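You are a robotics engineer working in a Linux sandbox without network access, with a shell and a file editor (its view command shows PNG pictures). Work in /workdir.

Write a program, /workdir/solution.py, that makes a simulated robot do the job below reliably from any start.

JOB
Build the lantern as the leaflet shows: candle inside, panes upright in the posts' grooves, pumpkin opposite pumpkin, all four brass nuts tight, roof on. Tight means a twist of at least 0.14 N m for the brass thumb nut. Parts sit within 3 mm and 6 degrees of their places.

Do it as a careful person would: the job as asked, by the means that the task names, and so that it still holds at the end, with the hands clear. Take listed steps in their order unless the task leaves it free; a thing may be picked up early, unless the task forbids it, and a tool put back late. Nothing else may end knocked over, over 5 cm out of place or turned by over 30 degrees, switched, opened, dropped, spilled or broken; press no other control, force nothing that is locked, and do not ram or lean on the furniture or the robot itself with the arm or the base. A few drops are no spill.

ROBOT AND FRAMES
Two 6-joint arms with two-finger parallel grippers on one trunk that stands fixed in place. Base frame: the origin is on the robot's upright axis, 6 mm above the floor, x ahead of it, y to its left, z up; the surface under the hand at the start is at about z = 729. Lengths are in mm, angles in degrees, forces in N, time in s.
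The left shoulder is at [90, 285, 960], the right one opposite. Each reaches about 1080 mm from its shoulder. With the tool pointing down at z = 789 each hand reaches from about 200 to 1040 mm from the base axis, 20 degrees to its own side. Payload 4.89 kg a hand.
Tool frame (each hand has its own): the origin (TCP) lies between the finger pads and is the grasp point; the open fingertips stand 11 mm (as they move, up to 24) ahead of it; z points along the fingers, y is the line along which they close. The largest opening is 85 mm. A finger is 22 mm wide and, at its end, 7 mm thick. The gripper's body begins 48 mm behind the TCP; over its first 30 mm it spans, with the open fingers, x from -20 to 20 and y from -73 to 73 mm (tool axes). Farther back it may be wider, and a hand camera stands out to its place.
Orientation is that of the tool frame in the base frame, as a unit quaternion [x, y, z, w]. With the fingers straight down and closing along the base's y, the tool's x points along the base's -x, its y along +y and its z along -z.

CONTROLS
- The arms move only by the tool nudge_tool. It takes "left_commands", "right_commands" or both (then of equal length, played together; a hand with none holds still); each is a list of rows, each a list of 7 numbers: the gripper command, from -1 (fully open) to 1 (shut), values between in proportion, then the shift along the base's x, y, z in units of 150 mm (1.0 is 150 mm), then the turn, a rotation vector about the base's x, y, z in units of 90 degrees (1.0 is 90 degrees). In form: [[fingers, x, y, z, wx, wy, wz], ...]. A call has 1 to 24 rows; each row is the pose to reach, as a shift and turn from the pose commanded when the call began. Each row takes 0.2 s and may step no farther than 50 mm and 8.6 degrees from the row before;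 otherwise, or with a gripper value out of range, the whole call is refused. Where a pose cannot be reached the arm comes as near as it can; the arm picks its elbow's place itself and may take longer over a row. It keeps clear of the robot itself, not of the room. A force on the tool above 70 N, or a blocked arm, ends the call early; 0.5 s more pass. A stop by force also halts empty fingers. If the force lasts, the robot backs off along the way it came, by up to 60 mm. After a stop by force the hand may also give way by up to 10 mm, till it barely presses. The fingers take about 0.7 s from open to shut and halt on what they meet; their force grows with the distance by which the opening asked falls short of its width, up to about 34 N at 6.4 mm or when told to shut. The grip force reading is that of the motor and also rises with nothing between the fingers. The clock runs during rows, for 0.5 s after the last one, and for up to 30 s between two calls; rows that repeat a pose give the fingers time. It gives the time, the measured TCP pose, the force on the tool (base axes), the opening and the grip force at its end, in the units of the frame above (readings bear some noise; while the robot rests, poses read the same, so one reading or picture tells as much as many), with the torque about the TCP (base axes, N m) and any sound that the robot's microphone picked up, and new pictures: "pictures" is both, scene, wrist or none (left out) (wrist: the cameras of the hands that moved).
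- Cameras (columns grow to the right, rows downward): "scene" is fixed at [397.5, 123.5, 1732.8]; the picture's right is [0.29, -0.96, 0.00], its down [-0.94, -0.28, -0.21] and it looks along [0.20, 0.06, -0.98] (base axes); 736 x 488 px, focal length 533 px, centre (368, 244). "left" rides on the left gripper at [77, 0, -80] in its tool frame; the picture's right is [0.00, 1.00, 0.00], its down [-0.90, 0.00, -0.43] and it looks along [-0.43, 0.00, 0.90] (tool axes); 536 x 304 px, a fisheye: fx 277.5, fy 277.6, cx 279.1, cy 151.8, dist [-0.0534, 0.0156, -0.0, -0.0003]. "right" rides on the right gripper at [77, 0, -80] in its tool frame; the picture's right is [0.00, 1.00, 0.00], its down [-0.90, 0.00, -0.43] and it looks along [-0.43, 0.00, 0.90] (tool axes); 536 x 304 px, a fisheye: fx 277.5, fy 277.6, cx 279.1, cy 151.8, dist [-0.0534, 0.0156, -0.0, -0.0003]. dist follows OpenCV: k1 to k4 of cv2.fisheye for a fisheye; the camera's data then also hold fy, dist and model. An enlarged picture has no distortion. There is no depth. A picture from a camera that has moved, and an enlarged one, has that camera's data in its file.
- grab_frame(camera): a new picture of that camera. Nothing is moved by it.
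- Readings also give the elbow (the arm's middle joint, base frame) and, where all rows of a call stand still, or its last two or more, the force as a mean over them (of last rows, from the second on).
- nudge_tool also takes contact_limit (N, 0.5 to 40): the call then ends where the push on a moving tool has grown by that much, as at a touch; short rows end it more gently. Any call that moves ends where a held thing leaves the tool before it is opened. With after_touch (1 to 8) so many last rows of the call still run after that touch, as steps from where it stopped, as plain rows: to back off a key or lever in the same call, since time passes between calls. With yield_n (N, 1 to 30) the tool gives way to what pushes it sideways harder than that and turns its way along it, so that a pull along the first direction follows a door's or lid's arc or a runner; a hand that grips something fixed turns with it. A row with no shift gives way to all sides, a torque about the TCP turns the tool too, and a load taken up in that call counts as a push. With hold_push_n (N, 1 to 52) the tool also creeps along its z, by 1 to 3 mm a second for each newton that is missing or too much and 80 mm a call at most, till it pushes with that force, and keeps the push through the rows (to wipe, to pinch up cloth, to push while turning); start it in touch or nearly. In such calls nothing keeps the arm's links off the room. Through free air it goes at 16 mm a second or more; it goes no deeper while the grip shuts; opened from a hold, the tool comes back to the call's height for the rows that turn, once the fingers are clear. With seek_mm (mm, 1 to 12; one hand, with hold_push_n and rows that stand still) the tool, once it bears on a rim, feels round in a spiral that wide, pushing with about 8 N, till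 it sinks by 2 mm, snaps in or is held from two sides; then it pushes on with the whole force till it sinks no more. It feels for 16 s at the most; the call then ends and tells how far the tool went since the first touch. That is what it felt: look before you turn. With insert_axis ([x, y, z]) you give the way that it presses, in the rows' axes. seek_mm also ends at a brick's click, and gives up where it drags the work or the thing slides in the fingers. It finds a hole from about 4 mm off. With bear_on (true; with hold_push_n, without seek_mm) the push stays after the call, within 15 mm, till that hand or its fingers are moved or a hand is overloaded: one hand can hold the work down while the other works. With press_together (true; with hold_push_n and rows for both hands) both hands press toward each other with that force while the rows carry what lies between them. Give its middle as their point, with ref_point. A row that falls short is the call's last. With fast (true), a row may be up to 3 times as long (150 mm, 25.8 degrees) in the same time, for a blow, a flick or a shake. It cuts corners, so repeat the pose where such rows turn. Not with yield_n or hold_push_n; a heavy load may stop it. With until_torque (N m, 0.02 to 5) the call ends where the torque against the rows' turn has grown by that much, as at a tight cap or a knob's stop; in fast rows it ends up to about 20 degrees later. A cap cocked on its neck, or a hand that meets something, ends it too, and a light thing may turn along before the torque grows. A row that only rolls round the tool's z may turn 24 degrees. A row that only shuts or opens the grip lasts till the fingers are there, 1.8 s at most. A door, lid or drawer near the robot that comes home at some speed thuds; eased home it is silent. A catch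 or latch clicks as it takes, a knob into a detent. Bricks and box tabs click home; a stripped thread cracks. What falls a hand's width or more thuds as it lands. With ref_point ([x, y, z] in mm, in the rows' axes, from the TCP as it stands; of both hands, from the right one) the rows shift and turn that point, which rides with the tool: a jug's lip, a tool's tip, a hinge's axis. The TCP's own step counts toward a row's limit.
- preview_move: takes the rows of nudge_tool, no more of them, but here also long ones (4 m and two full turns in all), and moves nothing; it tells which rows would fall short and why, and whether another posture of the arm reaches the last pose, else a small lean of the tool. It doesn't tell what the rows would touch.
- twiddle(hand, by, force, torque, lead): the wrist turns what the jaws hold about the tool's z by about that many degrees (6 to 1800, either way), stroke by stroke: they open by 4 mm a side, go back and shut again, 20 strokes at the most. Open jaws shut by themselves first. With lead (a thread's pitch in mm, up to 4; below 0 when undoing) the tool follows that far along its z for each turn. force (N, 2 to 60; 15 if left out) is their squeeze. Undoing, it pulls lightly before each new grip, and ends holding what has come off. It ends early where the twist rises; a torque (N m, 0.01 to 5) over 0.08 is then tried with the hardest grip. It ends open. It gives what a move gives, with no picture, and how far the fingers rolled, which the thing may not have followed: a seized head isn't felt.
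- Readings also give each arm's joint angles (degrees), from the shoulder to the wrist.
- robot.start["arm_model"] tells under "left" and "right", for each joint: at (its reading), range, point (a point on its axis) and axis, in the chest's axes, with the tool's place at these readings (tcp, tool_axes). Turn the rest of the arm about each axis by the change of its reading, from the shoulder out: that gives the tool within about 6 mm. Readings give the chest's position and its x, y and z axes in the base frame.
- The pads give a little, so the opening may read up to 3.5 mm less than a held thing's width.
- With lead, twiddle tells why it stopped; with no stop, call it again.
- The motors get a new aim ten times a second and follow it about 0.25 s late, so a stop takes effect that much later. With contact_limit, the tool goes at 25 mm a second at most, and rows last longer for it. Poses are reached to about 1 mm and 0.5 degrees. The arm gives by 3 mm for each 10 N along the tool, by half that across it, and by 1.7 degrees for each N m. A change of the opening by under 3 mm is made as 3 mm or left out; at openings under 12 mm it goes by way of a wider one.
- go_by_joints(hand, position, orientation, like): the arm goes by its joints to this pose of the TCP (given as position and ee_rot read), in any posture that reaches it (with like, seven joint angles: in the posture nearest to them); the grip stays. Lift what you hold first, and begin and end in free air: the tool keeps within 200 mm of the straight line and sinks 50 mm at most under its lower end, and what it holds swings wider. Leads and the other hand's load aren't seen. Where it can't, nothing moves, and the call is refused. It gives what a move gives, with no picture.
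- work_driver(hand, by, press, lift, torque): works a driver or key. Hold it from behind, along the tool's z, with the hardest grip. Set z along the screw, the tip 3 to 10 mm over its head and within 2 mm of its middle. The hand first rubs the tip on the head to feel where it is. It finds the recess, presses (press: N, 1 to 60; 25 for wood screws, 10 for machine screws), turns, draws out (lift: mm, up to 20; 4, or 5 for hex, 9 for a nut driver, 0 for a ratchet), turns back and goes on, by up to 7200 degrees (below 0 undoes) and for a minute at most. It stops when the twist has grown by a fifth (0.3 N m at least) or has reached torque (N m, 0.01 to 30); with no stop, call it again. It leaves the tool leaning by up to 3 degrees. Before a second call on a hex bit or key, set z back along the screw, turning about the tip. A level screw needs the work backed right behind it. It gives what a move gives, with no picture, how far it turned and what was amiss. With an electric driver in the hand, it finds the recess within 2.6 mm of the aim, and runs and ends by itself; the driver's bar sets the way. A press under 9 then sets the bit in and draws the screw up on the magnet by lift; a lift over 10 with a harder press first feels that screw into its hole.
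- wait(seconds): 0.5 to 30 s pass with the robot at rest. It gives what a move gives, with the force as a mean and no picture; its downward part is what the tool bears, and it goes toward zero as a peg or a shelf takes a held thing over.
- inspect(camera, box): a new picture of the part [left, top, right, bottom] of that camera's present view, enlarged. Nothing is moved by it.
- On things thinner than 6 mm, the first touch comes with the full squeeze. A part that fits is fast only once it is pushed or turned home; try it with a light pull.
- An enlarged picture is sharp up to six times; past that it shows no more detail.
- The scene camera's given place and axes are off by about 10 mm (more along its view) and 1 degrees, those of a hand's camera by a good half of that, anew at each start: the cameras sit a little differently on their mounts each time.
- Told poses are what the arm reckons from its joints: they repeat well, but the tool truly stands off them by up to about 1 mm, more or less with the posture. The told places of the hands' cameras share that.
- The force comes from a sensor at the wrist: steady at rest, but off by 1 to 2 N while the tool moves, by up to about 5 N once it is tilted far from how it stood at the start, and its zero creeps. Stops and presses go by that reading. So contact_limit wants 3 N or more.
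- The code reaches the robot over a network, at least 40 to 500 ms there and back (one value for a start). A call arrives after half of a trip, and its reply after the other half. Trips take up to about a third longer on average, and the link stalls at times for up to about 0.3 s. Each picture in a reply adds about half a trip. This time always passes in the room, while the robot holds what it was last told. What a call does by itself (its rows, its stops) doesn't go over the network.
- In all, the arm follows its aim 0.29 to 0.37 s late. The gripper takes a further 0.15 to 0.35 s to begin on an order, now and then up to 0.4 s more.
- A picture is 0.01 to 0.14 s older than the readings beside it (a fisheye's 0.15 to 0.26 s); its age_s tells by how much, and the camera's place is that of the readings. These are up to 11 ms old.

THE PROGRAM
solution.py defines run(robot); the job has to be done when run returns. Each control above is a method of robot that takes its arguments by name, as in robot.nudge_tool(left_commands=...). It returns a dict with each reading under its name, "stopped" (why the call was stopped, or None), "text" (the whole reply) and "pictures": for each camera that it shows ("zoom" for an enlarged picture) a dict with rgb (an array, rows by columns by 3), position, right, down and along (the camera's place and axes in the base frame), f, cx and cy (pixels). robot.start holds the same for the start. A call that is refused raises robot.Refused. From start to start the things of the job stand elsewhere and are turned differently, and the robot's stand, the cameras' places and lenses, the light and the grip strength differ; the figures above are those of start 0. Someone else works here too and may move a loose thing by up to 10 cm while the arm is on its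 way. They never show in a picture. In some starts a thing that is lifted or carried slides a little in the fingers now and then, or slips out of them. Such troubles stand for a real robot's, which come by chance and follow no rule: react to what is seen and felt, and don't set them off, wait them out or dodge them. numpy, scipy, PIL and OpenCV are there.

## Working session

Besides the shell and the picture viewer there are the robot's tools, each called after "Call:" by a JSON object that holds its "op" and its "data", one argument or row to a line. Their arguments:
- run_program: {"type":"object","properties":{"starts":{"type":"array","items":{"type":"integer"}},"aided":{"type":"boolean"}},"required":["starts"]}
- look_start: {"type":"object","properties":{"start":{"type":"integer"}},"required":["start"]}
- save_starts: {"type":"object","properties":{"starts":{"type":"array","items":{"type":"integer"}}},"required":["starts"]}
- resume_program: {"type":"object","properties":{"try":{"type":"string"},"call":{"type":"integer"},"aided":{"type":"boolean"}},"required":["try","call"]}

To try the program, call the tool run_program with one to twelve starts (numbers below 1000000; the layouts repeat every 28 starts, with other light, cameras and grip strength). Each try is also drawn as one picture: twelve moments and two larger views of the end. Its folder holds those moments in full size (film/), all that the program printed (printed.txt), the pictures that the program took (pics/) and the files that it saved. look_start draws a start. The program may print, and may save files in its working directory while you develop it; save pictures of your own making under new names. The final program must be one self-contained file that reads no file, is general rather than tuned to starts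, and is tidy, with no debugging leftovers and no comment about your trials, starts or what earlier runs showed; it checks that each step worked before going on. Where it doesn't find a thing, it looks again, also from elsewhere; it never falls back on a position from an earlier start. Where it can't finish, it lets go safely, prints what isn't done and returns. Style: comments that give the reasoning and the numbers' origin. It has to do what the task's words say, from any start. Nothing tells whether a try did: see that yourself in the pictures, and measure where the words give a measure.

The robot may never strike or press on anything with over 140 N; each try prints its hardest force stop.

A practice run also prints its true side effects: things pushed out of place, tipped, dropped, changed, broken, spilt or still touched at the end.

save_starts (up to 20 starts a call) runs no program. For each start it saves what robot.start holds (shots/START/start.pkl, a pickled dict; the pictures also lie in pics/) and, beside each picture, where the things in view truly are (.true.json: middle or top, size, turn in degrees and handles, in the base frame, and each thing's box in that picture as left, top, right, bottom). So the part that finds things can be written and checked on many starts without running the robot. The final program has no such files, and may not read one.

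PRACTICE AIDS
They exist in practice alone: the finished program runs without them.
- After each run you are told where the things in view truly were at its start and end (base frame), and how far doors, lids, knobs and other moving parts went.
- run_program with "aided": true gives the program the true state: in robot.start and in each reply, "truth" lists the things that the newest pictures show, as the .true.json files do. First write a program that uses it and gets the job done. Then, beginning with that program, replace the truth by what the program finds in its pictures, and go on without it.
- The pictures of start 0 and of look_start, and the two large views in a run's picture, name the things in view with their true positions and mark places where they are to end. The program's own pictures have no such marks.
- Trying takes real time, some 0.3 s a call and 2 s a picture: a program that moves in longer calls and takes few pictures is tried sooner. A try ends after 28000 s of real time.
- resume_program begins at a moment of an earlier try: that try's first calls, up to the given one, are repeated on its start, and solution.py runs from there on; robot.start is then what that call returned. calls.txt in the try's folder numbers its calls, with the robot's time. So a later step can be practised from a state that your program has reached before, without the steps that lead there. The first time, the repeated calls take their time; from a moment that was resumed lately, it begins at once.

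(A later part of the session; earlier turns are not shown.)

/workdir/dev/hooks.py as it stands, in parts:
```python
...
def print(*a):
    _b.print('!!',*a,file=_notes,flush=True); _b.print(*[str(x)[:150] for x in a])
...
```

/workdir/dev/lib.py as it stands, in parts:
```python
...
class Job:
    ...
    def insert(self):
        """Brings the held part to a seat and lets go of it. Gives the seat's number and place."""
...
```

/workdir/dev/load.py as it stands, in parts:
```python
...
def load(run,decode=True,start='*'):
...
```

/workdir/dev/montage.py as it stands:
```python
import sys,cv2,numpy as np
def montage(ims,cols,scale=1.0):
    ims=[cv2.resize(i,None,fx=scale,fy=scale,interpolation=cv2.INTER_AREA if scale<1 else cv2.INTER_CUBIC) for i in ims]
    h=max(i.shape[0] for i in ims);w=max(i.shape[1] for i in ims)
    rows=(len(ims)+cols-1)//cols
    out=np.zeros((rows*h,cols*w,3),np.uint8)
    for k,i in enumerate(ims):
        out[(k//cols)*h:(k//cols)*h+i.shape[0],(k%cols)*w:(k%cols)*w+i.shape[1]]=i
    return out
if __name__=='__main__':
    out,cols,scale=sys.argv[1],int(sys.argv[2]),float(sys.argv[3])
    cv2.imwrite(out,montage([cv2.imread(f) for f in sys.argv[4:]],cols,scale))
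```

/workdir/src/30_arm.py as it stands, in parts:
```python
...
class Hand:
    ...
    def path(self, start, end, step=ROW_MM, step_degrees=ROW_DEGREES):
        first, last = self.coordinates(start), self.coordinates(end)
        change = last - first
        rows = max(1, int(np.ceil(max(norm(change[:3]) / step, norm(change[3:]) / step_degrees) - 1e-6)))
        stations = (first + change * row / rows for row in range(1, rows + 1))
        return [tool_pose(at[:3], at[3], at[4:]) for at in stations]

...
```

```bash
cd /workdir && sed -n 290,530p src/40_job.py; cat dev/rec.py dev/hooks.py tmp/full.py dev/digest.py dev/show.py dev/sub.py dev/util.py dev/load.py
```

```text
        quality, free = fit(view, Thing(shape, place), SLID, frame=pads)
        other = recognise(view, Thing(shape, place), 10, np.arange(-15, 15.1, 1.5), SLID, frame=pads, alike=False)
        self.note("  load", untwist(inv(view.tool) @ place @ inv(hand.grip)), quality, untwist(inv(pads) @ free @ inv(place) @ pads)[[0, 1, 5]],
                  other[0], untwist(inv(pads) @ other[1] @ inv(place) @ pads)[[0, 1, 5]], hand.width)
        if other[0] > quality + 0.12:
            quality, free = other
        if quality < 0.45:
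            raise Setback(f"the {shape.name} has turned in the fingers")
        # One picture alone tells depth and lean only to about 1 mm and 0.6 degrees.
        slide = untwist(inv(pads) @ free @ inv(place) @ pads)
        hand.grip = inv(view.tool) @ (free if abs(slide[1]) > 1.3 or abs(slide[5]) > 0.8 else place)

    def carry(self, target):
        self.travel(self.over(target, CARRY) @ inv(self.hand.grip))

    def lower(self, target, catches, doubt=0.5, tries=8):
        """Feels the held part straight down onto the target; tells whether it got there.

        Where it catches on an edge, it is lifted and tried a little to the side, since sliding it
        would drag the lantern along.
        """
        hand, offset = self.hand, np.zeros(2)

        def tool_at(height):
            return pose(*offset, height) @ target @ inv(hand.grip)

        hunch, lowest = Hunch(offset, doubt), max(catches, default=3)
        start = lowest + 4
        hand.settle(tool_at(start), hand.grip[:3, 3])
        while tries:
            heights = [start]
            while heights[-1] > -4:  # a stop takes 0.3 s, so it goes at 5 mm/s near every edge
                gap = min(heights[-1] - edge for edge in (*catches, 0) if heights[-1] - edge > -4)
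                heights.append(heights[-1] - np.clip(gap - 4, 1, 25))
            hand.play([tool_at(height) for height in heights[1:]], contact_limit=TOUCH)
            *beside, height = (hand.tool @ hand.grip - target)[:3, 3]
            self.note("  lowered", offset, np.array(beside), height, untwist(inv(target) @ hand.tool @ hand.grip)[3:])
            if height < 1.7 or not self.holds():  # if it slid out, the next picture tells where to
                return True
            if height < lowest - 5:  # it has passed an edge, so this offset was about right
                hunch, lowest, tries = Hunch(beside, 0.6), height, tries + 3
            hunch.caught_at(beside)
            start, offset, tries = height + 2.5, hunch.best_try(), tries - 1
            hand.go(raised(hand.aim, 4), tool_at(start), rest=1)
        return False

    def let_go(self):
        hand = self.hand
        hand.set_fingers(min(WIDE_OPEN, hand.width + 11) if hand.opening == 0 else hand.opening)
        hand.load = None
        hand.go(self.over(hand.aim, max(CRUISE + 20, hand.aim[2, 3] - self.table)), step=20)
        hand.opening = WIDE_OPEN

    def free_spot(self, thing):
        """A bare place near the thing that both this hand and the left one reach."""
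        radius = norm(thing.shape.corners[:, :2], axis=1).max()
        others = [other for other in (*self.loose, self.lantern) if other is not thing]
        taken = np.vstack([other.skin[::5, :2] for other in others])
        spots = []
        for spot, room in self.chart.bare_spots():
            above = self.over(tool_pose((*spot, 0), 0), LOOK)
            if (room > radius and taken[:, 0].min() < spot[0] < self.lantern.middle[0] + 30
                    and norm(spot - self.lantern.middle[:2]) < 350
                    and self.left.reaches(above, spare=60) and self.hand.reaches(above, spare=60)):
                room = min(room, norm(taken - spot, axis=1).min(), radius + 70)
                spots.append((room - 0.05 * norm(spot - thing.middle[:2]), *spot))
        if not spots:
            raise Setback(f"there is no room to set the {thing.shape.name} down")
        return max(spots)[1:]

    def bring_near(self, thing):
        """The right hand sets a part down within the left one's reach."""
        spot = self.free_spot(thing)
        targets = [pose(*spot, self.table, yaw_of(thing.place) + change) for change in (0, -30, 30)]
        grasp = self.choose_grasp(thing, targets)
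        if grasp is None:
            raise Setback(f"the {thing.shape.name} is out of reach")
        self.pick(thing, grasp)
        self.set_down(targets[self.best_way(thing, grasp, targets)[1]])

    def set_down(self, target):
        shape = self.hand.load
        self.carry(target)
        self.measure_load()
        self.lower(target, [RACK_TOP - RACK_FLOOR] * (shape in PANES))
        self.loose.insert(0, Thing(shape, target))
        self.let_go()

    # -- building

    def opening_for(self, shape, seat, view):
        """Where a part has to go in: panes follow their two posts, the roof the frame."""
        guide = POST if shape in PANES else FRAME if shape is ROOF else None
        parts = [Thing(built, self.lantern.place @ place) for built, place in self.built]
        target, ends, shifts = self.lantern.place @ seat, [], []
        for part in parts:
            if part.shape is guide and norm((part.middle - target[:3, 3])[:2]) < 50:
                blockers = [other for other in parts if other is not part] + view.held + [Thing(BASE, self.lantern.place)]
                quality, place = fit(view, part, (0.5, 0.5, 0.05, 0.4, 0.4, 1.5), blockers)
                shifts.append(apply(place - part.place, 2 * guide.middle)[:2].clip(-1, 1) * (quality > 0.5))
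        self.note("  guides", *shifts)
        return pose(*np.mean(shifts, axis=0)) @ target if shifts else target

    def ways_in(self, shape):
        """Every open seat for that part, in each of the turns that it may have: (number, seat)."""
        return [(number, way) for number, seat in enumerate(self.open_seats[shape]) for way in equivalents(shape, seat)]

    def insert(self):
        """Brings the held part to a seat and lets go of it. Gives the seat's number and place."""
        hand, shape = self.hand, self.hand.load
        ways, catches = self.ways_in(shape), np.array(HANDLING[shape].catches)
        stop = THREAD_START * (shape is NUT)
        for doubt, tries in ((0.5, 6), (0.7, 8), (1.0, 12)):
            cost, choice = self.best_way(Thing(shape, pose()), inv(hand.grip), [self.lantern.place @ way for _, way in ways])
            if not np.isfinite(cost):
                break
            number, seat = ways[choice]
            self.carry(self.lantern.place @ seat)
            grip = hand.grip
            self.measure_load()
            view = self.measure_lantern()
            if not view:
                self.find_lantern()
                self.take_stock()
            elif norm(untwist(inv(grip) @ hand.grip)[3:]) < 45:
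                if self.lower(raised(self.opening_for(shape, seat, view), stop), catches - stop, doubt, tries):
                    if shape is NUT and self.holds():
                        self.screw_down()
                    self.let_go()
                    return number, seat
                hand.go(self.over(hand.aim @ hand.grip, CARRY) @ inv(hand.grip), step=10)
        raise Setback(f"the {shape.name} does not go in")

    def screw_down(self):
        """Runs the held nut down its rod and tightens it.

        The lantern would turn along before the nut is tight, so the hand presses it onto the
        table for the last turns: the arm's give makes 3 N of each mm.
        """
        hand = self.hand
        nut = (hand.tool @ hand.grip)[:3, 3]
        # A first turn about the nut's own axis catches the thread, however it sits in the fingers.
        hand.go(*[pose(*nut, -angle) @ pose(*-nut) @ hand.aim for angle in (20, 40, 60)])
        hand.load = None
        gap, heading = nut[2] - self.table - FRAME_TOP, hand.heading(nut)
        lowest = self.table + FRAME_TOP + HANDLING[NUT].grasps[0][2, 3] + 1

        def tool_at(roll, press=0.0):
            return tool_pose((*nut[:2], lowest + gap - press), heading + roll)

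        def regrip(limit):
            """Takes a new grip on the nut's flats, as near to that roll as they allow."""
            roll = hand.coordinates(hand.aim)[3] - heading
            hand.set_fingers(HANDLING[NUT].opening)
            hand.go(tool_at(roll))
            roll += (limit - roll) // NUT.period * NUT.period
            hand.go(tool_at(roll), step_degrees=23)  # a pure roll may go that fast
            hand.set_fingers(0)
            return roll

        for _ in range(16):  # 7 strokes would do
            roll, rows = regrip(165), []
            for row in range(1, 37):
                gap = max(0, gap - PITCH * 7.5 / 360)
                rows.append(tool_at(roll - 7.5 * row, press=1.5 * (gap < 2)))
            if hand.play(rows[:18], until_torque=0.05) or hand.play(rows[18:], until_torque=0.05):
                self.note("  seated", gap, hand.torque[2], hand.force)
                # A stop rolls back a little, so the last bit goes in single steps of about 0.05 N m.
                roll, felt = regrip(60), []
                slack = hand.torque[2]
                for step in range(1, 15):
                    hand.go(tool_at(roll - 6 * step, press=2.5), rest=1)
                    felt.append(hand.torque[2] - slack)
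                    if felt[-1] > 1.5 * TIGHT or sum(torque > TIGHT / 2 for torque in felt) > 4:
                        break  # tight, or else the pads or the lantern slide
                self.note("  twist", np.array(felt), hand.force, hand.width)
                if max(felt) > 1.25 * TIGHT:
                    return
        raise Setback("the nut turns without getting tight")

    def check(self, shape, seat):
        """Looks whether the part sits where it should; gives its turn on the base."""
        for aside in (0, 80, -80):
            self.look_at(Thing(BASE, pose(y=aside) @ self.lantern.place))
            part = Thing(shape, self.lantern.place @ seat)
            if not self.measure_lantern(part):
                self.find_lantern()
            part.place = self.lantern.place @ seat
            view = self.hand.close_view(part.corners)
            turns = all_turns(shape) if shape is NUT else [0]
            quality, place = recognise(view, part, 2, turns, (0.7, 0.7, 0.3, 0.5, 0.5, 3), [self.lantern], alike=False)
            share = colour_share(view, Thing(shape, place), [self.lantern])
            off = inv(part.place) @ place
            self.note("  sits", quality, share, untwist(off), self.hand.reading["clock"])
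            if quality > 0.45 and share > 0.3 and norm(apply(off, shape.middle) - shape.middle) < 3 and tilt_of(off) < 6:
                return yaw_of(seat @ off)
        raise Setback(f"the {shape.name} is not on its seat")

    def add_part(self, shape):
        thing, grasp = self.find(shape), None
        if self.hand is self.left:
            grasp = self.choose_grasp(thing, [self.lantern.place @ way for _, way in self.ways_in(shape)])
        if grasp is None:
            self.bring_near(thing)
            return
        self.pick(thing, grasp)
        number, seat = self.insert()
        yaw = self.check(shape, seat)
        del self.open_seats[shape][number]
        self.built.append((shape, pose(*seat[:3, 3], yaw) if shape is NUT else seat))
        self.lantern.shape = Shape("lantern", period=360)
        for part in ((BASE, pose()), *self.built):
            self.lantern.shape.include(*part)

    def recover(self):
        """Empties the hand after a setback; a part that is still held goes back where it came from."""
        if self.holds():
            self.set_down(self.hand.source)
        else:
            self.let_go()

    def build(self):
        if not self.left.calibrated:
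            self.prepare()
        for shape, seats in self.open_seats.items():
            setbacks = 0
            while seats:
                self.checkpoint()
                try:
                    self.add_part(shape)
                except Setback as setback:
                    print(f"{shape.name}: {setback}")
                    setbacks += 1
                    self.recover()
                    if setbacks > 1:
                        raise
        self.park()


import pickle as _pickle, sys as _sys
class Rec:
    """dev only: records each call and reply"""
    def __init__(s,robot,keep_rgb=False):
        s._r=robot; s.start=robot.start; s.Refused=robot.Refused; s._f=open('log.pkl','wb'); s.n=0; s.keep=keep_rgb; s.tag=None
        s._dump('start',{},robot.start)
    def _dump(s,name,kw,r):
        import cv2
        r=dict(r); pics={}
        for c,p in (r.get('pictures') or {}).items():
            p=dict(p); p['rgb']=cv2.imencode('.png',p['rgb'])[1]; pics[c]=p
        r['pictures']=pics
        _pickle.dump((s.n,name,kw,r,s.tag),s._f); s._f.flush()
    def __getattr__(s,name):
        fn=getattr(s._r,name)
        def call(**kw):
            r=fn(**kw); s.n+=1; s.last=r; s._dump(name,kw,r); return r
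        return call

np.set_printoptions(precision=2,suppress=True,linewidth=200,formatter={'float':lambda x:f'{x:.2f}'})
SHAPES={s.name:s for s in (BASE,POST,PUMPKIN,LEAF,CANDLE,FRAME,ROOF,NUT,RACK)}
import builtins as _b
_notes=open('notes.txt','w'); _short=[]
def _note(self,*a):
    _b.print(self.robot.n,*[f'{x:.2f}' if isinstance(x,(float,np.floating)) else x for x in a],file=_notes,flush=True)
Job.note=_note
def print(*a):
    _b.print('!!',*a,file=_notes,flush=True); _b.print(*[str(x)[:150] for x in a])
def _checkpoint(job):
    st=dict(table=job.table,loose=[(t.shape.name,t.place) for t in job.loose],lantern=job.lantern.place,built=[(s.name,p) for s,p in job.built],
        seats={s.name:v for s,v in job.open_seats.items()},hand=job.hand.side,
        hands={h.side:{k:v for k,v in h.__dict__.items() if k not in('robot','load')} for h in(job.left,job.right)},
        views=[(dict(v.picture,rgb=cv2.imencode('.png',v.picture['rgb'])[1]),v.hand.side) for v in job.chart.views] if getattr(job,'_saved',None) is not job.chart else job._savedn)
    if isinstance(st['views'],list): job._saved,job._savedn=job.chart,job.robot.n
    for h in st['hands'].values(): h.pop('lens'); h['reading']={k:v for k,v in h['reading'].items() if k!='pictures'}
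    with open('states.pkl','ab') as f: _pickle.dump((job.robot.n,st),f)
    job.note('checkpoint')
Job.checkpoint=_checkpoint
def resumed_job(robot,run,call):
    """a Job as it was at that checkpoint of an earlier try"""
    robot.start=_pickle.load(open(f'/workdir/runs/{run}/log.pkl','rb'))[3]
    for p in robot.start['pictures'].values(): p['rgb']=cv2.imdecode(p['rgb'],1)
    job=Job(Rec(robot)); S={}
    with open(f'/workdir/runs/{run}/states.pkl','rb') as f:
        while f.peek(1): n,s=_pickle.load(f); S[n]=s
    st=S[call]; job.table=st['table']; job.loose=[Thing(SHAPES[n],p) for n,p in st['loose']]; job.built=[(SHAPES[n],p) for n,p in st['built']]
    job.lantern=Thing(Shape('lantern'),st['lantern'])
    for part in ((BASE,pose()),*job.built): job.lantern.shape.include(*part)
    job.open_seats={SHAPES[n]:v for n,v in st['seats'].items()}; job.hand=getattr(job,st['hand'])
    for side,d in st['hands'].items(): getattr(job,side).__dict__.update(d)
    V=st['views'] if isinstance(st['views'],list) else S[st['views']]['views']
    V=[View(dict(p,rgb=cv2.imdecode(p['rgb'],1)),getattr(job,side)) for p,side in V]
    for v in V: v.opening=85
    job.chart=TableMap(V,job.table)
    return job
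_recognise=recognise
def recognise(view,thing,*a,**k):
    q,p=_recognise(view,thing,*a,**k)
    with open('fits.pkl','ab') as f: _pickle.dump((view.hand.robot.n,thing.shape.name,thing.place,p,q,view.hand.mount_error),f)
    return q,p
def run(robot):
    try: Job(Rec(robot)).build()
    except Setback as e: print('GAVE UP',e)
"""digest.py run [start]: one line per part"""
import sys,glob,re
for fn in sorted(glob.glob(f'/workdir/runs/{int(sys.argv[1]):03d}_start{sys.argv[2] if len(sys.argv)>2 else "*"}/notes.txt')):
    print('==',fn.split('/')[-2]); line=''
    for l in open(fn):
        w=l.replace('[',' ').replace(']',' ').split()
        if l.startswith('!!'): line+=' !!'+l[2:].strip()[:70]; continue
        if len(w)<2: continue
        k=w[1]
        if k=='checkpoint': print(line); line=w[0]
        elif '?' in l: a,b=l.split('?'); b=b.split(); line+=f' {a.split(None,1)[1].split()[0]}?{b[0][1:]}'+(f'/{b[1][1:]}' if '[' not in b[1] else '')
        elif k=='again': line+=f' ag{w[2][1:]}' if float(w[2])<.75 or max(abs(float(x)) for x in w[3:5])>1 else ''
        elif k=='load': f=[float(x) for x in w[2:]]; line+=f' SLID(q{f[6]} {f[7]} {f[8]} {f[9]}|q{f[10]} {f[11]} {f[12]} {f[13]})' if abs(f[8])>1.3 or abs(f[9])>.8 or f[10]>f[6]+.12 else ' L'
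        elif k=='lantern': line+=f' lan{w[2][1:]}({w[3]} {w[4]} {w[5]})' if float(w[2])<.52 or max(abs(float(x)) for x in w[3:6])>2.5 else ''
        elif k=='lowered': line+=f' v{float(w[6]):.0f}'
        elif k=='sits': f=[float(x) for x in w[2:]]; line+=f' sits{w[2][1:]}/{w[3]}'+(f'({f[2]} {f[3]} {f[4]})' if max(map(abs,f[2:5]))>2 else '')
        elif k=='seated': line+=f' gap{w[2]}'
        elif k=='twist': line+=' tw'+l[l.index('['):l.index(']')+1].replace('0.','.')
        elif k=='calibrated': line+=' '+l.split(None,1)[1].strip()
        elif k not in('cost','gripped','guides'): line+=' <'+l.split(None,1)[1].strip()[:60]+'>'
    print(line)
"""show.py run start scale cols calls... : pictures with the logged fits"""
import sys,os; sys.path.insert(0,'/workdir/dev')
from util import *
SH={s.name:s for s in (BASE,POST,PUMPKIN,LEAF,CANDLE,FRAME,ROOF,NUT,RACK)}; SH['lantern']=BASE
def fits(run,start):
    fn=glob.glob(f'/workdir/runs/{int(run):03d}_start{start}/fits.pkl'); out=[]
    if fn:
        with open(fn[0],'rb') as f:
            while f.peek(1): out.append(pickle.load(f))
    return out
if __name__=='__main__':
    run,start,scale,cols=sys.argv[1:5]; V={v.n:v for v in logviews(run,start)}; F={f[0]:f for f in fits(run,start)}; ims=[]
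    for a in sys.argv[5:]:
        n=abs(int(a)); v=V[n]; im=v.picture['rgb'][...,::-1].copy()
        if n in F and int(a)>0:
            _,name,before,place,q,err=F[n]; v.hand.mount_error=err; im=draw(v,[Thing(SH[name],place)])
        cv2.putText(im,str(n),(5,25),0,.8,(0,0,255),2); ims.append(im)
    cv2.imwrite('/workdir/tmp/m1.png',montage(ims,int(cols),float(scale)))
def sub(f,a,b,n=1):
    import glob
    f=glob.glob(f'/workdir/src/*{f}*')[0] if '/' not in f else f
    s=open(f).read(); assert a in s,(f,a); open(f,'w').write(s.replace(a,b,n))
def between(f,a,b,new):
    import glob
    f=glob.glob(f'/workdir/src/*{f}*')[0] if '/' not in f else f
    s=open(f).read(); i=s.index(a); j=s.index(b,i+1) if b else len(s); open(f,'w').write(s[:i]+new+s[j:])
import sys,json,pickle,glob; sys.path.insert(0,'/workdir/dev')
from load import load
from montage import montage
import lib
from lib import *
np.set_printoptions(precision=2,suppress=True,linewidth=190)
NAMES={'lantern base':BASE,'grooved post':POST,'pumpkin pane':PUMPKIN,'leaf pane':LEAF,'battery candle':CANDLE,'lantern frame':FRAME,'lantern roof':ROOF,'brass thumb nut':NUT}
def thing(t):
    s=NAMES[t['name']]; return Thing(s,pose(*t['centre'][:2],t['foot_top_z'][0],t['yaw']+22.5*(s is NUT)))
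def truth(s):
    seen={}
    for c in ['scene','left','right']:
        for t in json.load(open(f'/workdir/shots/{s%28}/pics/000_{c}.true.json'))['things']: seen[(t['name'],tuple(t['centre']))]=t
    T=[thing(t) for t in seen.values()]
    P=[t for t in T if t.shape in PANES]
    T.append(Thing(RACK,pose(*(np.mean([p.place[:3,3] for p in P],0)-[0,0,6]),yaw_of(P[0].place))))
    return T
class Fake:
    def __init__(s,start): s.start=start
def logviews(run,start,tags=None):
    L=load(run,True,start); r=Fake(L[0][3]); H={h:Hand(r,h) for h in('left','right')}; out=[]
    for n,name,kw,rep,tag in L[1:]:
        if 'left_position' in rep:
            for h in H.values(): h.reading=rep
        if name in('inspect','grab_frame') and kw['camera']!='scene':
            v=H[kw['camera']].view(list(rep['pictures'].values())[0]); v.n=n; v.tag=tag
            if tags is None or tag in tags: out.append(v)
    return out
def startviews(s):
    st=pickle.load(open(f'/workdir/shots/{s}/start.pkl','rb'))
    return [View(st['pictures'][h],Hand(Fake(st),h)) for h in('left','right')]
def draw(v,things,im=None,col=(255,0,0),blockers=()):
    im=v.picture['rgb'][...,::-1].copy() if im is None else im
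    eye=v.camera[:3,3]
    for t in things:
        P=apply(t.place,t.shape.edges(apply(inv(t.place),eye))[0]); ok=~t.hides(P,eye)&~v.gripper.hides(P,eye)
        for b in blockers: ok&=~b.hides(P,eye)
        for u in v.pixels(P[ok]):
            if abs(u).max()<2000: cv2.circle(im,tuple(int(round(a*16)) for a in u),13,col,-1,cv2.LINE_AA,4)
    return im
import pickle,cv2,glob
def load(run,decode=True,start='*'):
    fn=glob.glob(f'/workdir/runs/{int(run):03d}_start{start}/log.pkl')[0]
    out=[]
    with open(fn,'rb') as f:
        while True:
            try: e=pickle.load(f)
            except Exception: break
            if decode:
                for p in e[3]['pictures'].values(): p['rgb']=cv2.imdecode(p['rgb'],1)
            out.append(e)
    return out
```

View /workdir/runs/015_start13/film.png

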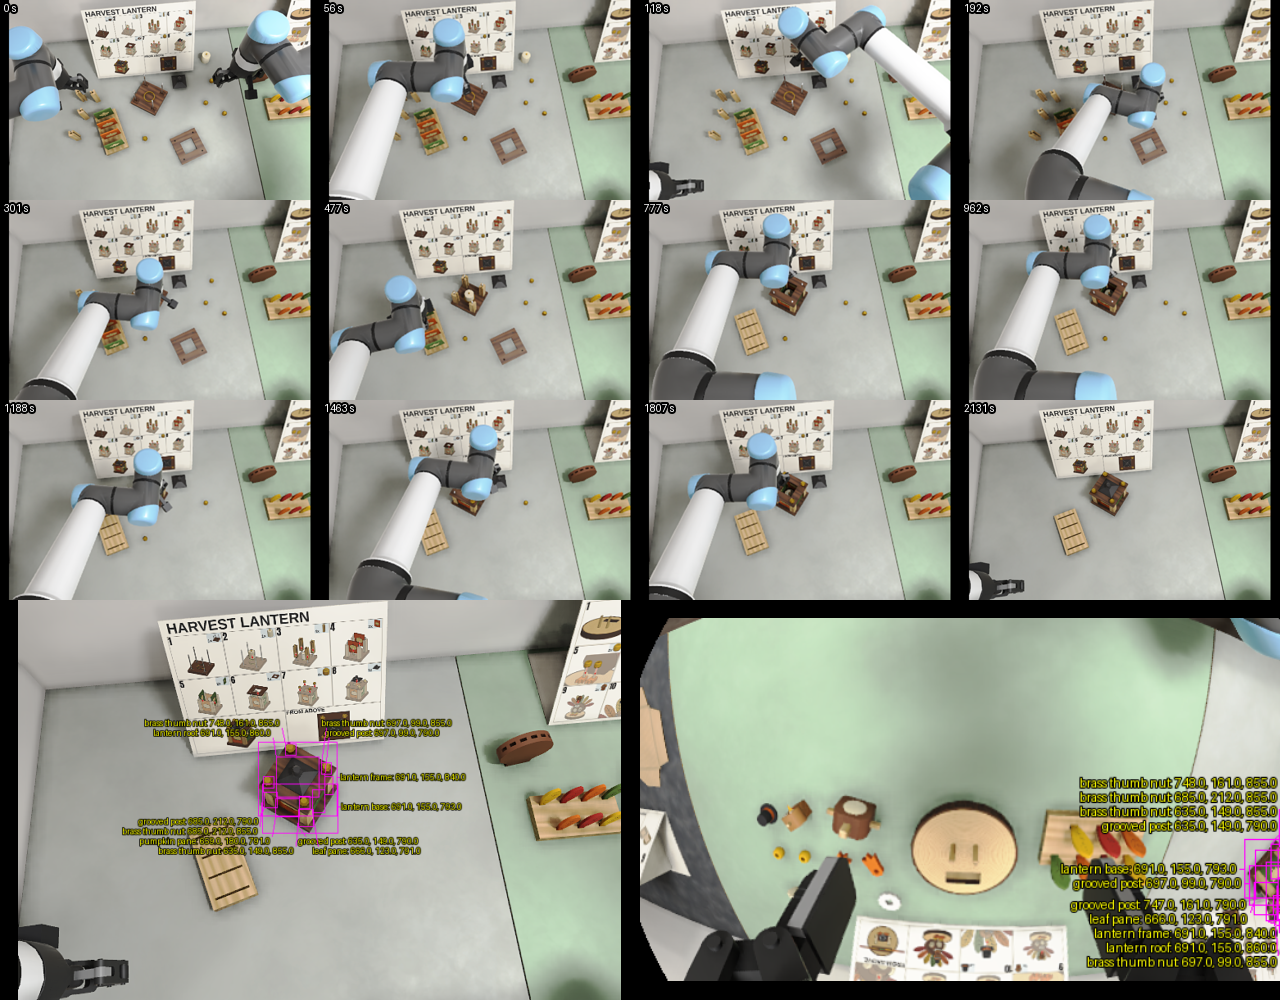

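```bash
cd /workdir && python3 dev/digest.py 15; cat tmp/d.py | head -60; grep -n "seated\|twist" runs/015_start*/notes.txt
```

```text
== 015_start0
 lantern?.77 calibrated 13 [-1.16 1.68 -11.89 0.48 -0.38 0.13] [553.72 92.31 728.46 0.00 0.00 45.30]
53 candle?.85/.72 L v0 sits.61/0.63
76 post?.90/.90 L v95 v-1 sits.92/0.84
98 post?.97/.97 L v0 sits.89/0.33
118 post?.89/.85 L v-0 sits.82/0.64
140 post?.87/.95 L v96 v95 v-1 sits.84/0.73
164 pumpkin?.91/.77 L v-0 sits.98/0.76
185 pumpkin?.91/.77 L v-0 sits.96/0.71(2.29 -0.13 -0.03)
204 leaf?.91/.84 L v-0 sits.97/0.00 sits.91/0.61
227 leaf?.89/.84 L v6 v6 v6 v6 v6 v6 v6 v6 v6 SLID(q0.58 -0.37 1.77 0.09|q0.85 -1.13 5.14 0.21) v-0 sits.94/1.00
274 frame?.95/.88 L v0 sits.91/0.93
293 nut?.87/.80 L v6 v6 v6 v7 v6 v7 L v-0 gap0 tw[.03 .10 .15 .17 .19 .21] sits.82/0.66
390 nut?.87/.80 L v0 gap0.30 tw[.12 .15 .21 .23] sits.86/0.55
466 nut?.85/.91 L v1 gap0.99 tw[.10 .12 .17 .22] sits.90/0.51
546 nut?.84/.89 L v1 gap0.94 tw[.15 .21 .21 .22] sits.87/0.63
626 roof?.89/.98 L v6 v5 v5 v0 sits.93/0.86
== 015_start13
 lantern?.88 calibrated 13 [-0.03 -1.38 -0.61 0.24 0.03 0.17] [692.42 157.22 729.57 0.00 0.00 53.93]
53 candle?.89/.82 calibrated 10 [1.79 1.97 4.02 -0.28 -0.10 -0.06] [840.73 -113.01 730.02 0.00 0.00 -1.43] L v0
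89 candle?.87/.80 L v-0 sits.68/0.47
109 post?.92/.91 SLID(q0.71 -1.33 1.68 -0.59|q0.72 -1.35 1.7 -0.6) v3 v1 sits.94/0.83
131 post?.90/.88 SLID(q0.84 -1.39 1.3 -0.81|q0.84 -1.39 1.29 -0.81) v-1 sits.89/0.85
153 post?.90/.66 SLID(q0.77 -2.06 2.48 -0.8|q0.79 -2.12 2.53 -0.83) v2 v3 v2 v3 v2 v2 v2 v2 v2 L v2 v2 v-1 sits.81/0.78
203 post?.90/.77 L v0 sits.84/0.76
226 pumpkin?.99/.76 L v-0 sits.99/0.34
249 pumpkin?.97/.76 L v-1 sits.96/1.00
268 leaf?.92/.83 L v0 sits.98/0.87
290 leaf?.98/.83 L v0 sits.95/0.73
309 frame?.97/.91 SLID(q0.75 -0.97 3.84 0.13|q0.94 -0.94 3.74 -0.02) v1 sits.85/0.93
329 nut?.86/.85 L v1 gap4.69 tw[.00 .01 .02 -.02 .00 .02 .00 .02 .01 .00 .00 .03 .02 .00] gap3.49 tw[.01 -.01 .01 .01 .04 .01 .02 .01 .00 -.01 .03 .01 -.01 .00] gap1.69 tw[.04 .02 .02 .02 .04 .03 .02 .03 .03 .03 .04 .05 .01 .04] gap0.49 tw[.04 .07 .09 .12 .15 .18 .18] sits.90/0.58
466 nut?.89/.86 L v1 gap5.36 tw[.00 -.03 -.01 -.01 -.01 .00 .00 -.03 -.01 -.02 .00 -.01 -.01 -.02] gap4.16 tw[.01 .00 .02 .01 .02 .00 .00 .00 -.01 .01 .00 .03 -.02 .01] gap2.36 tw[.00 .02 .01 .00 .01 -.03 .01 -.01 -.01 .02 .00 -.01 -.01 -.02] gap0.56 tw[.06 .07 .10 .10 .12 .16 .17] gap0 tw[.15 .09 .09 .10 .15] gap0 tw[.15 .14 .14 .13 .07 .08] gap0 tw[.13 .22] sits.89/0.63
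643 nut?.84/.85 L v1 gap5.09 tw[.03 .00 .04 .02 .03 .03 .02 .04 .00 .03 .03 .00 .02 .00] gap4.49 tw[.03 .05 .02 .02 .04 .04 .04 .06 .03 .03 .04 .05 .04 .02] gap3.89 tw[-.01 -.02 -.01 .01 .02 -.01 .01 .00 .01 .01 .01 .01 .01 .02] gap3.29 tw[.02 .04 .02 .04 .02 .02 .04 .02 .03 .01 .04 .04 .04 .04] gap2.69 tw[.06 .03 .05 .04 .03 .03 .02 .03 .03 .06 .03 .01 .06 .05] gap0 tw[.05 .01 .01 .04 .02 .03 .02 .04 .04 .02 .02 .04 .01 .03] gap0 tw[.03 .06 .04 .05 .03 .04 .06 .04 .04 .03 .06 .02 .04 .08] gap0 tw[.13 .17 .16 .20 .20] sits.90/0.49
868 nut?.88/.90 L v0 gap4.77 tw[.02 .01 .02 .02 .02 .05 .03 .02 .00 .04 .03 .02 .04 .02] gap2.97 tw[.04 .04 .04 .04 .05 .05 .05 .03 .02 .05 .03 .03 .03 .07] gap0.57 tw[.09 .12 .15 .14 .14] gap0 tw[.13 .09 .10 .09 .16] gap0 tw[.18 .19 .17 .11 .07 .09] sits.89/0.56
1009 roof?.88/.93 L v1 sits.89/0.37
import sys; sys.path.insert(0,'tmp')
from c import *
def mk(bt=0,bl=0,bf=0,H=89.5,z0=0,r=3.2,sf=1.6,st=1.6,sc=1.6,sl=8):
    shape = Shape("post", "pine", 360, 1.6)
    def o(b):
        w,g,d=10-b,2.7+b,5-b
        return np.array([[w,-w],[w,-g],[d,-g],[d,g],[w,g],[w,w],[g,w],[g,d],[-g,d],[-g,w],[-w,w],[-w,-w]])
    shape.spacing=sf; shape.loop(o(bf),z0); shape.spacing=st; shape.loop(o(bt),H); shape.spacing=sc; shape.circle(r,H)
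    shape.spacing=sl
    for a,b in zip(at_height(o(bl),z0),at_height(o(bl),H)): shape.line(a,b)
    shape.body((o(max(bt,bl,bf)),z0),(o(max(bt,bl,bf)),H))
    return shape
for kw in(dict(sf=.5),dict(bt=.15,bf=.15,H=89.85),dict(bt=.15,bf=.15,H=89.85,sf=.5),dict(bt=.3,bl=.1,bf=0,z0=.3,H=90,sf=.5),dict(bt=.2,bl=.1,bf=.1,H=90,sf=.5,sc=.8),dict(bt=.15,bl=.15,bf=.15,H=90,sf=.5,sc=.8)):
    sh=mk(**kw); R=[]
    for v,p,p2,k in C:
        pads=v.tool@PADS
        q,f=fit(v,Thing(sh,p2),SLID,frame=pads); q2,f2=fit(v,Thing(sh,p2),(1.5,3,.3,.3,1,.02),frame=pads)
        R.append(np.r_[q,(inv(v.tool)@(f-p))[[0,2],3],untwist(inv(pads)@f@inv(p)@pads)[5],q2,(inv(v.tool)@(f2-p))[[0,2],3]])
    print(kw); R=np.array(R)
    for i,nm in enumerate('q footx z rot q2 x2 z2'.split()): print('  ',nm.ljust(5),R[:,i],f'{R[:,i].mean():.2f}')
runs/015_start0/notes.txt:148:375   seated 0 -0.09 [0.50 0.00 1.20]
runs/015_start0/notes.txt:149:385   twist [0.03 0.10 0.15 0.17 0.19 0.21] [-0.20 -0.60 4.30] 19.60
runs/015_start0/notes.txt:161:453   seated 0.30 -0.11 [0.60 0.20 0.40]
runs/015_start0/notes.txt:162:461   twist [0.12 0.15 0.21 0.23] [-0.40 0.20 4.50] 19.60
runs/015_start0/notes.txt:174:533   seated 0.99 -0.07 [0.50 -0.30 1.20]
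runs/015_start0/notes.txt:175:541   twist [0.10 0.12 0.17 0.22] [-1.20 0.70 6.90] 19.60
runs/015_start0/notes.txt:187:613   seated 0.94 -0.09 [0.70 0.30 0.90]
runs/015_start0/notes.txt:188:621   twist [0.15 0.21 0.21 0.22] [-0.70 0.50 5.10] 19.60
runs/015_start13/notes.txt:145:355   seated 4.69 0.03 [1.90 0.00 -0.50]
runs/015_start13/notes.txt:146:373   twist [0.00 0.01 0.02 -0.02 0.00 0.02 0.00 0.02 0.01 0.00 0.00 0.03 0.02 0.00] [-1.20 0.10 3.10] 19.60
runs/015_start13/notes.txt:147:385   seated 3.49 -0.03 [0.40 -0.10 -0.90]
runs/015_start13/notes.txt:148:403   twist [0.01 -0.01 0.01 0.01 0.04 0.01 0.02 0.01 0.00 -0.01 0.03 0.01 -0.01 0.00] [-1.50 0.30 2.70] 19.60
runs/015_start13/notes.txt:149:420   seated 1.69 0.00 [0.00 0.40 -0.40]
runs/015_start13/notes.txt:150:438   twist [0.04 0.02 0.02 0.02 0.04 0.03 0.02 0.03 0.03 0.03 0.04 0.05 0.01 0.04] [-0.90 0.20 3.50] 19.60
runs/015_start13/notes.txt:151:450   seated 0.49 -0.02 [-0.10 0.00 0.20]
runs/015_start13/notes.txt:152:461   twist [0.04 0.07 0.09 0.12 0.15 0.18 0.18] [-0.10 0.10 2.70] 19.60
runs/015_start13/notes.txt:164:487   seated 5.36 -0.01 [-0.60 0.10 -0.30]
runs/015_start13/notes.txt:165:505   twist [0.00 -0.03 -0.01 -0.01 -0.01 0.00 0.00 -0.03 -0.01 -0.02 0.00 -0.01 -0.01 -0.02] [-1.00 -2.10 4.20] 19.60
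runs/015_start13/notes.txt:166:517   seated 4.16 0.02 [0.10 -0.20 -0.60]
runs/015_start13/notes.txt:167:535   twist [0.01 0.00 0.02 0.01 0.02 0.00 0.00 0.00 -0.01 0.01 0.00 0.03 -0.02 0.01] [-0.80 0.30 3.60] 19.60
runs/015_start13/notes.txt:168:552   seated 2.36 0.02 [0.20 -0.20 -0.60]
runs/015_start13/notes.txt:169:570   twist [0.00 0.02 0.01 0.00 0.01 -0.03 0.01 -0.01 -0.01 0.02 0.00 -0.01 -0.01 -0.02] [-1.40 1.30 6.90] 19.60
runs/015_start13/notes.txt:170:587   seated 0.56 -0.03 [0.90 0.70 0.40]
runs/015_start13/notes.txt:171:598   twist [0.06 0.07 0.10 0.10 0.12 0.16 0.17] [-0.60 -0.20 3.60] 19.60
runs/015_start13/notes.txt:172:603   seated 0 -0.06 [0.20 -0.40 -1.40]
runs/015_start13/notes.txt:173:612   twist [0.15 0.09 0.09 0.10 0.15] [-1.20 0.30 3.50] 19.60
runs/015_start13/notes.txt:174:617   seated 0 -0.11 [0.30 -0.60 -1.30]
runs/015_start13/notes.txt:175:627   twist [0.15 0.14 0.14 0.13 0.07 0.08] [-0.30 -0.60 2.70] 19.60
runs/015_start13/notes.txt:176:632   seated 0 -0.16 [1.00 0.30 -0.10]
runs/015_start13/notes.txt:177:638   twist [0.13 0.22] [-1.10 0.40 3.90] 19.60
runs/015_start13/notes.txt:189:669   seated 5.09 0.01 [0.30 0.50 0.00]
runs/015_start13/notes.txt:190:687   twist [0.03 0.00 0.04 0.02 0.03 0.03 0.02 0.04 0.00 0.03 0.03 0.00 0.02 0.00] [-0.90 0.60 6.70] 19.60
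runs/015_start13/notes.txt:191:692   seated 4.49 -0.01 [0.30 -0.70 0.40]
runs/015_start13/notes.txt:192:710   twist [0.03 0.05 0.02 0.02 0.04 0.04 0.04 0.06 0.03 0.03 0.04 0.05 0.04 0.02] [-0.40 0.30 3.80] 19.60
runs/015_start13/notes.txt:193:715   seated 3.89 0.03 [0.30 0.10 -0.90]
runs/015_start13/notes.txt:194:733   twist [-0.01 -0.02 -0.01 0.01 0.02 -0.01 0.01 0.00 0.01 0.01 0.01 0.01 0.01 0.02] [-1.10 0.30 6.30] 19.60
runs/015_start13/notes.txt:195:738   seated 3.29 0.01 [0.50 0.60 -0.80]
runs/015_start13/notes.txt:196:756   twist [0.02 0.04 0.02 0.04 0.02 0.02 0.04 0.02 0.03 0.01 0.04 0.04 0.04 0.04] [-1.30 -0.30 3.70] 19.60
runs/015_start13/notes.txt:197:761   seated 2.69 0.01 [-0.20 0.30 -0.80]
runs/015_start13/notes.txt:198:779   twist [0.06 0.03 0.05 0.04 0.03 0.03 0.02 0.03 0.03 0.06 0.03 0.01 0.06 0.05] [2.10 1.50 4.30] 19.60
runs/015_start13/notes.txt:199:808   seated 0 0.03 [0.00 0.20 0.30]
runs/015_start13/notes.txt:200:826   twist [0.05 0.01 0.01 0.04 0.02 0.03 0.02 0.04 0.04 0.02 0.02 0.04 0.01 0.03] [-0.20 0.50 3.50] 19.60
runs/015_start13/notes.txt:201:831   seated 0 0.02 [0.70 -0.50 0.80]
runs/015_start13/notes.txt:202:849   twist [0.03 0.06 0.04 0.05 0.03 0.04 0.06 0.04 0.04 0.03 0.06 0.02 0.04 0.08] [2.70 -1.20 2.90] 19.60
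runs/015_start13/notes.txt:203:854   seated 0 -0.04 [-0.60 0.50 0.00]
runs/015_start13/notes.txt:204:863   twist [0.13 0.17 0.16 0.20 0.20] [0.10 -0.50 2.60] 19.60
runs/015_start13/notes.txt:216:889   seated 4.77 0.02 [1.40 -0.70 -0.60]
runs/015_start13/notes.txt:217:907   twist [0.02 0.01 0.02 0.02 0.02 0.05 0.03 0.02 0.00 0.04 0.03 0.02 0.04 0.02] [-1.30 0.10 6.20] 19.60
runs/015_start13/notes.txt:218:924   seated 2.97 0.01 [0.20 0.30 -0.40]
runs/015_start13/notes.txt:219:942   twist [0.04 0.04 0.04 0.04 0.05 0.05 0.05 0.03 0.02 0.05 0.03 0.03 0.03 0.07] [-1.40 -0.10 5.20] 19.60
runs/015_start13/notes.txt:220:966   seated 0.57 -0.04 [0.40 -0.80 0.00]
runs/015_start13/notes.txt:221:975   twist [0.09 0.12 0.15 0.14 0.14] [-0.30 -0.80 3.60] 20.00
runs/015_start13/notes.txt:222:980   seated 0 -0.09 [0.50 -0.70 -0.80]
runs/015_start13/notes.txt:223:989   twist [0.13 0.09 0.10 0.09 0.16] [0.00 -0.40 1.50] 19.60
runs/015_start13/notes.txt:224:994   seated 0 -0.07 [-0.10 -0.10 -0.70]
runs/015_start13/notes.txt:225:1004   twist [0.18 0.19 0.17 0.11 0.07 0.09] [0.30 0.60 2.20] 19.60
```

```bash
cd /workdir && cat > tmp/e.py <<'EOF'
import sys; sys.path.insert(0,'dev')
from util import *
L=load(15,False,13)
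r=L[460][3]; print([k for k in r if k.startswith('left')]); print(r['text'][:900])
print(L[355][3]['stopped'],'|',L[450][3]['stopped'])
# time per phase in start 0
L=load(15,False,0)
ck=[53,76,98,118,140,164,185,204,227,274,293,390,466,546,626]
def clock(n):
    while 'clock' not in L[n][3]: n-=1
    return L[n][3]['clock']
print([round(clock(n)) for n in ck])
for n in range(466,500):
    _,name,kw,r,_=L[n]; print(n,name,len(kw.get('left_commands',[])),{k:v for k,v in kw.items() if k not in('left_commands','box','camera')},r.get('clock'),r.get('left_width'),end=' ; ')
EOF
python3 tmp/e.py; cat tmp/c.py | head -30; ls runs
```

```text
['left_position', 'left_ee_rot', 'left_ft_force', 'left_ft_torque', 'left_width', 'left_grasp_force', 'left_joint angles', 'left_elbow', "left joints allow a turn about the tool's z of"]
clock: 977.9
left_position: [746.4, 166.1, 873.1]
left_ee_rot: [-0.003, 1.0, 0.0, 0.003]
left_ft_force: [-0.2, 0.2, 3.3]
left_ft_torque: [-0.01, -0.03, 0.2]
left_width: 19.6
left_grasp_force: 23.7
left_joint angles: [9.8, 39.1, 0.0, 77.5, 116.8, 90.1, 10.0]
left_elbow: [322.9, 368.0, 1290.1]
right_position: [359.7, -599.7, 1094.6]
right_ee_rot: [0.002, 1.0, -0.002, 0.002]
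right_ft_force: [0.8, -0.1, 1.0]
right_ft_torque: [0.04, 0.12, 0.04]
right_width: 85.1
right_grasp_force: 0.0
right_joint angles: [-53.5, -23.6, 0.0, 115.5, 92.2, 89.9, -53.3]
right_elbow: [-35.0, -278.8, 1350.2]
left joints allow a turn about the tool's z of: [180.0, -160.0]
chest position: [-0.0, -0.1, 959.9]
chest axes: [[1.0, 0.0, 0.0001], [0.0, 1.0, 0.0], [-0.0001, 0.0, 1.0]]
stopped in row 3 (left hand): the torque grew by the amount asked; the commanded pose is now the measured one | stopped in row 10 (left hand): the torque grew by the amount asked; the commanded pose is now the measured one
[84, 127, 170, 212, 257, 304, 344, 382, 425, 508, 540, 770, 966, 1172, 1377]
466 inspect 0 {} None None ; 467 nudge_tool 10 {} 969.9 85.0 ; 468 inspect 0 {} None None ; 469 nudge_tool 9 {} 974.2 30.4 ; 470 inspect 0 {} None None ; 471 nudge_tool 3 {'contact_limit': 4.0} 976.4 30.4 ; 472 nudge_tool 2 {} 977.7 30.4 ; 473 nudge_tool 3 {} 979.2 30.4 ; 474 nudge_tool 3 {} 981.1 19.6 ; 475 nudge_tool 4 {} 982.8 19.6 ; 476 nudge_tool 6 {} 984.9 19.6 ; 477 nudge_tool 11 {} 988.1 19.6 ; 478 inspect 0 {} None None ; 479 inspect 0 {} None None ; 480 nudge_tool 3 {} 990.5 19.6 ; 481 nudge_tool 3 {} 992.0 19.6 ; 482 nudge_tool 3 {} 993.6 19.6 ; 483 nudge_tool 3 {} 995.1 19.6 ; 484 nudge_tool 13 {'contact_limit': 4.0} 997.8 19.6 ; 485 nudge_tool 9 {} 1000.5 19.6 ; 486 nudge_tool 3 {} 1002.3 30.4 ; 487 nudge_tool 1 {} 1003.4 30.4 ; 488 nudge_tool 8 {} 1005.9 30.4 ; 489 nudge_tool 3 {} 1007.8 19.6 ; 490 nudge_tool 18 {'until_torque': 0.05} 1015.0 19.6 ; 491 nudge_tool 18 {'until_torque': 0.05} 1019.5 19.6 ; 492 nudge_tool 3 {} 1021.5 30.4 ; 493 nudge_tool 1 {} 1022.6 30.4 ; 494 nudge_tool 12 {} 1025.8 30.4 ; 495 nudge_tool 3 {} 1027.9 19.9 ; 496 nudge_tool 18 {'until_torque': 0.05} 1033.7 19.9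 ; 497 nudge_tool 18 {'until_torque': 0.05} 1039.0 19.9 ; 498 nudge_tool 3 {} 1040.7 30.4 ; 499 nudge_tool 1 {} 1041.8 30.4 ; import sys,time,re; sys.path.insert(0,'dev')
from util import *
def mk(w=10,H=89.5,g=2.7,d=5,r=3.2,z0=0):
    shape = Shape("post", "pine", 360, 1.6)
    o=np.array([[w,-w],[w,-g],[d,-g],[d,g],[w,g],[w,w],[g,w],[g,d],[-g,d],[-g,w],[-w,w],[-w,-w]])
    for z in (z0,H): shape.loop(o,z); shape.circle(r,z)
    shape.spacing=8
    for a,b in zip(at_height(o,z0),at_height(o,H)): shape.line(a,b)
    shape.body((o,z0),(o,H)); shape.lookalikes=QUARTERS[1:]
    return shape
C=[]
for run,s,err in((15,0,[-1.16,1.68,-11.89,.48,-.38,.13]),(15,13,[-.03,-1.38,-.61,.24,.03,.17]),(14,12,[3.97,-2.14,-0.46,0.03,-0.45,-0.99])):
    V={v.n:v for v in logviews(run,s)}; post=False
    for l in open(f'runs/{run:03d}_start{s}/notes.txt'):
        if '?' in l: post='post?' in l
        if post and 'gripped' in l: g=np.array(re.search(r'\[(.*)\]',l)[1].split(),float)*[1,0,1,0,1,0]*(run==15); first=True
        if post and ' load' in l and first:
            v=V[int(l.split()[0])]; v.hand.mount_error=twist(err); first=False
            pads=v.tool@PADS; p=v.tool@twist(g)@inv(HANDLING[POST].grasps[0])
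            q,p2=recognise(v,Thing(POST,p),3,[0],(1.5,3,.3,.3,1,.02),frame=pads)
            k=round(yaw_of(inv(p)@p2)/90); C.append((v,p@turn(z=90*k),p2,k))
if __name__=='__main__':
  print([c[3] for c in C])
  for kw in({},dict(H=90),dict(w=9.9),dict(w=9.8),dict(w=9.9,H=90),dict(w=9.85,H=89.7,z0=.2)):
    sh=mk(**kw); R=[]
    for v,p,p2,k in C:
        pads=v.tool@PADS
        q,f=fit(v,Thing(sh,p2),SLID,frame=pads); q2,f2=fit(v,Thing(sh,p2),(1.5,3,.3,.3,1,.02),frame=pads)
        R.append(np.r_[q,(inv(v.tool)@(f-p))[[0,2],3],untwist(inv(pads)@f@inv(p)@pads)[5],q2,(inv(v.tool)@(f2-p))[[0,2],3]])
    print(kw); R=np.array(R)
003_start13
004_start13
005_start22
006_start2
006_start22
007_start22
008_start0
008_start1
008_start12
008_start3
008_start5
008_start6
009_start0
010_start0
011_start0
012_start0
013_start0
014_start12
015_start0
015_start13
```

```bash
cd /workdir && cat > tmp/e.py <<'EOF'
import sys; sys.path.insert(0,'dev')
from util import *
L=load(15,False,13)
for a,b in((329,466),(466,643),(643,868),(868,1009)):
    tot=0; prev=None; on=False; out=[]
    for n,name,kw,r,_ in L[a:b]:
        if name!='nudge_tool': continue
        j=r['left_joint angles'][6]
        if 'contact_limit' in kw and r['left_width']<22: on=True; z0=r['left_position'][2]
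        elif on and kw['left_commands'][-1][0]>.99 and abs(j-prev)>1:
            tot+=j-prev
            if abs(tot)>1900: out.append(f"{tot:.0f}:{r['left_ft_torque'][2]:.2f}")
        elif on and abs(tot)>1900 and kw['left_commands'][-1][0]<.99: out.append(f"o{r['left_ft_torque'][2]:.2f}")
        elif on and abs(tot)>1900: out.append(f"G{r['left_ft_torque'][2]:.2f}/{r['left_width']}")
        prev=j
    print(z0,' '.join(out).replace('0.','.'));print()
EOF
python3 tmp/e.py
```

```text
877.9 -1937:.03 o.04 o.04 o.01 G.03/19.6 -2072:.04 -2133:-.02 o.01 o.03 o.00 G.02/19.6 -2139:.06 -2145:.09 -2151:.11 -2157:.14 -2163:.17 -2169:.20 -2175:.20 o.04 o.02 o.03

877.5 -1952:.06 -2086:.02 o.04 o.03 o.00 G.02/19.6 -2139:-.03 o.01 o.00 o.04 G.03/19.6 -2145:.09 -2151:.10 -2156:.13 -2162:.13 -2168:.15 -2174:.19 -2180:.20 o.02 o.03 o.03 G.05/19.6 G-.06/2.0 o.02 o.03 o.02 G.02/19.6 -2186:.17 -2192:.11 -2199:.11 -2204:.12 -2210:.17 o.03 o.02 o.02 G.01/19.6 G-.11/19.6 o.03 o.04 o.04 G.05/19.6 -2216:.20 -2222:.19 -2228:.19 -2234:.18 -2240:.12 -2246:.13 o.05 o.03 o.05 G.03/19.6 G-.16/19.6 o.03 o.03 o.03 G.00/19.6 -2252:.13 -2257:.22 o.05 o.02 o.02

877.8 -1923:.06 o.03 o.03 o.01 G.01/19.6 -1939:.03 o.05 o.04 o.03 G.03/19.6 -1945:.08 -1951:.04 -1957:.04 -1963:.07 -1969:.05 -1975:.06 -1981:.05 -1987:.07 -1993:.07 -1999:.05 -2005:.05 -2011:.07 -2017:.04 -2023:.06 o.04 o.05 o.03 G.04/19.6 -2065:.02 o.04 o.03 o.02 G.02/19.6 -2071:.05 -2077:.08 -2083:.06 -2089:.07 -2095:.05 -2101:.06 -2107:.08 -2113:.06 -2119:.06 -2125:.05 -2131:.08 -2137:.04 -2143:.06 -2149:.10 o.06 o.06 o.02 G.04/19.6 -2154:-.04 o.05 o.03 o.02 G.02/19.6 -2160:.15 -2166:.19 -2172:.18 -2178:.22 -2184:.22 o.03 o.04 o.05

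877.9 -2019:.07 -2154:-.04 o.04 o.04 o.03 G.06/19.6 -2159:.15 -2166:.18 -2172:.21 -2178:.20 -2184:.20 o.03 o.07 o.04 G.05/2.0 G-.09/2.0 o.02 o.01 o.03 G.03/2.0 -2190:.16 -2196:.12 -2202:.13 -2208:.12 -2213:.19 o.03 o.04 o.05 G.05/19.6 G-.07/19.6 o.03 o.03 o.04 G.04/19.6 -2219:.22 -2225:.23 -2231:.21 -2237:.15 -2243:.11 -2249:.13 o.06 o.02 o.04
```

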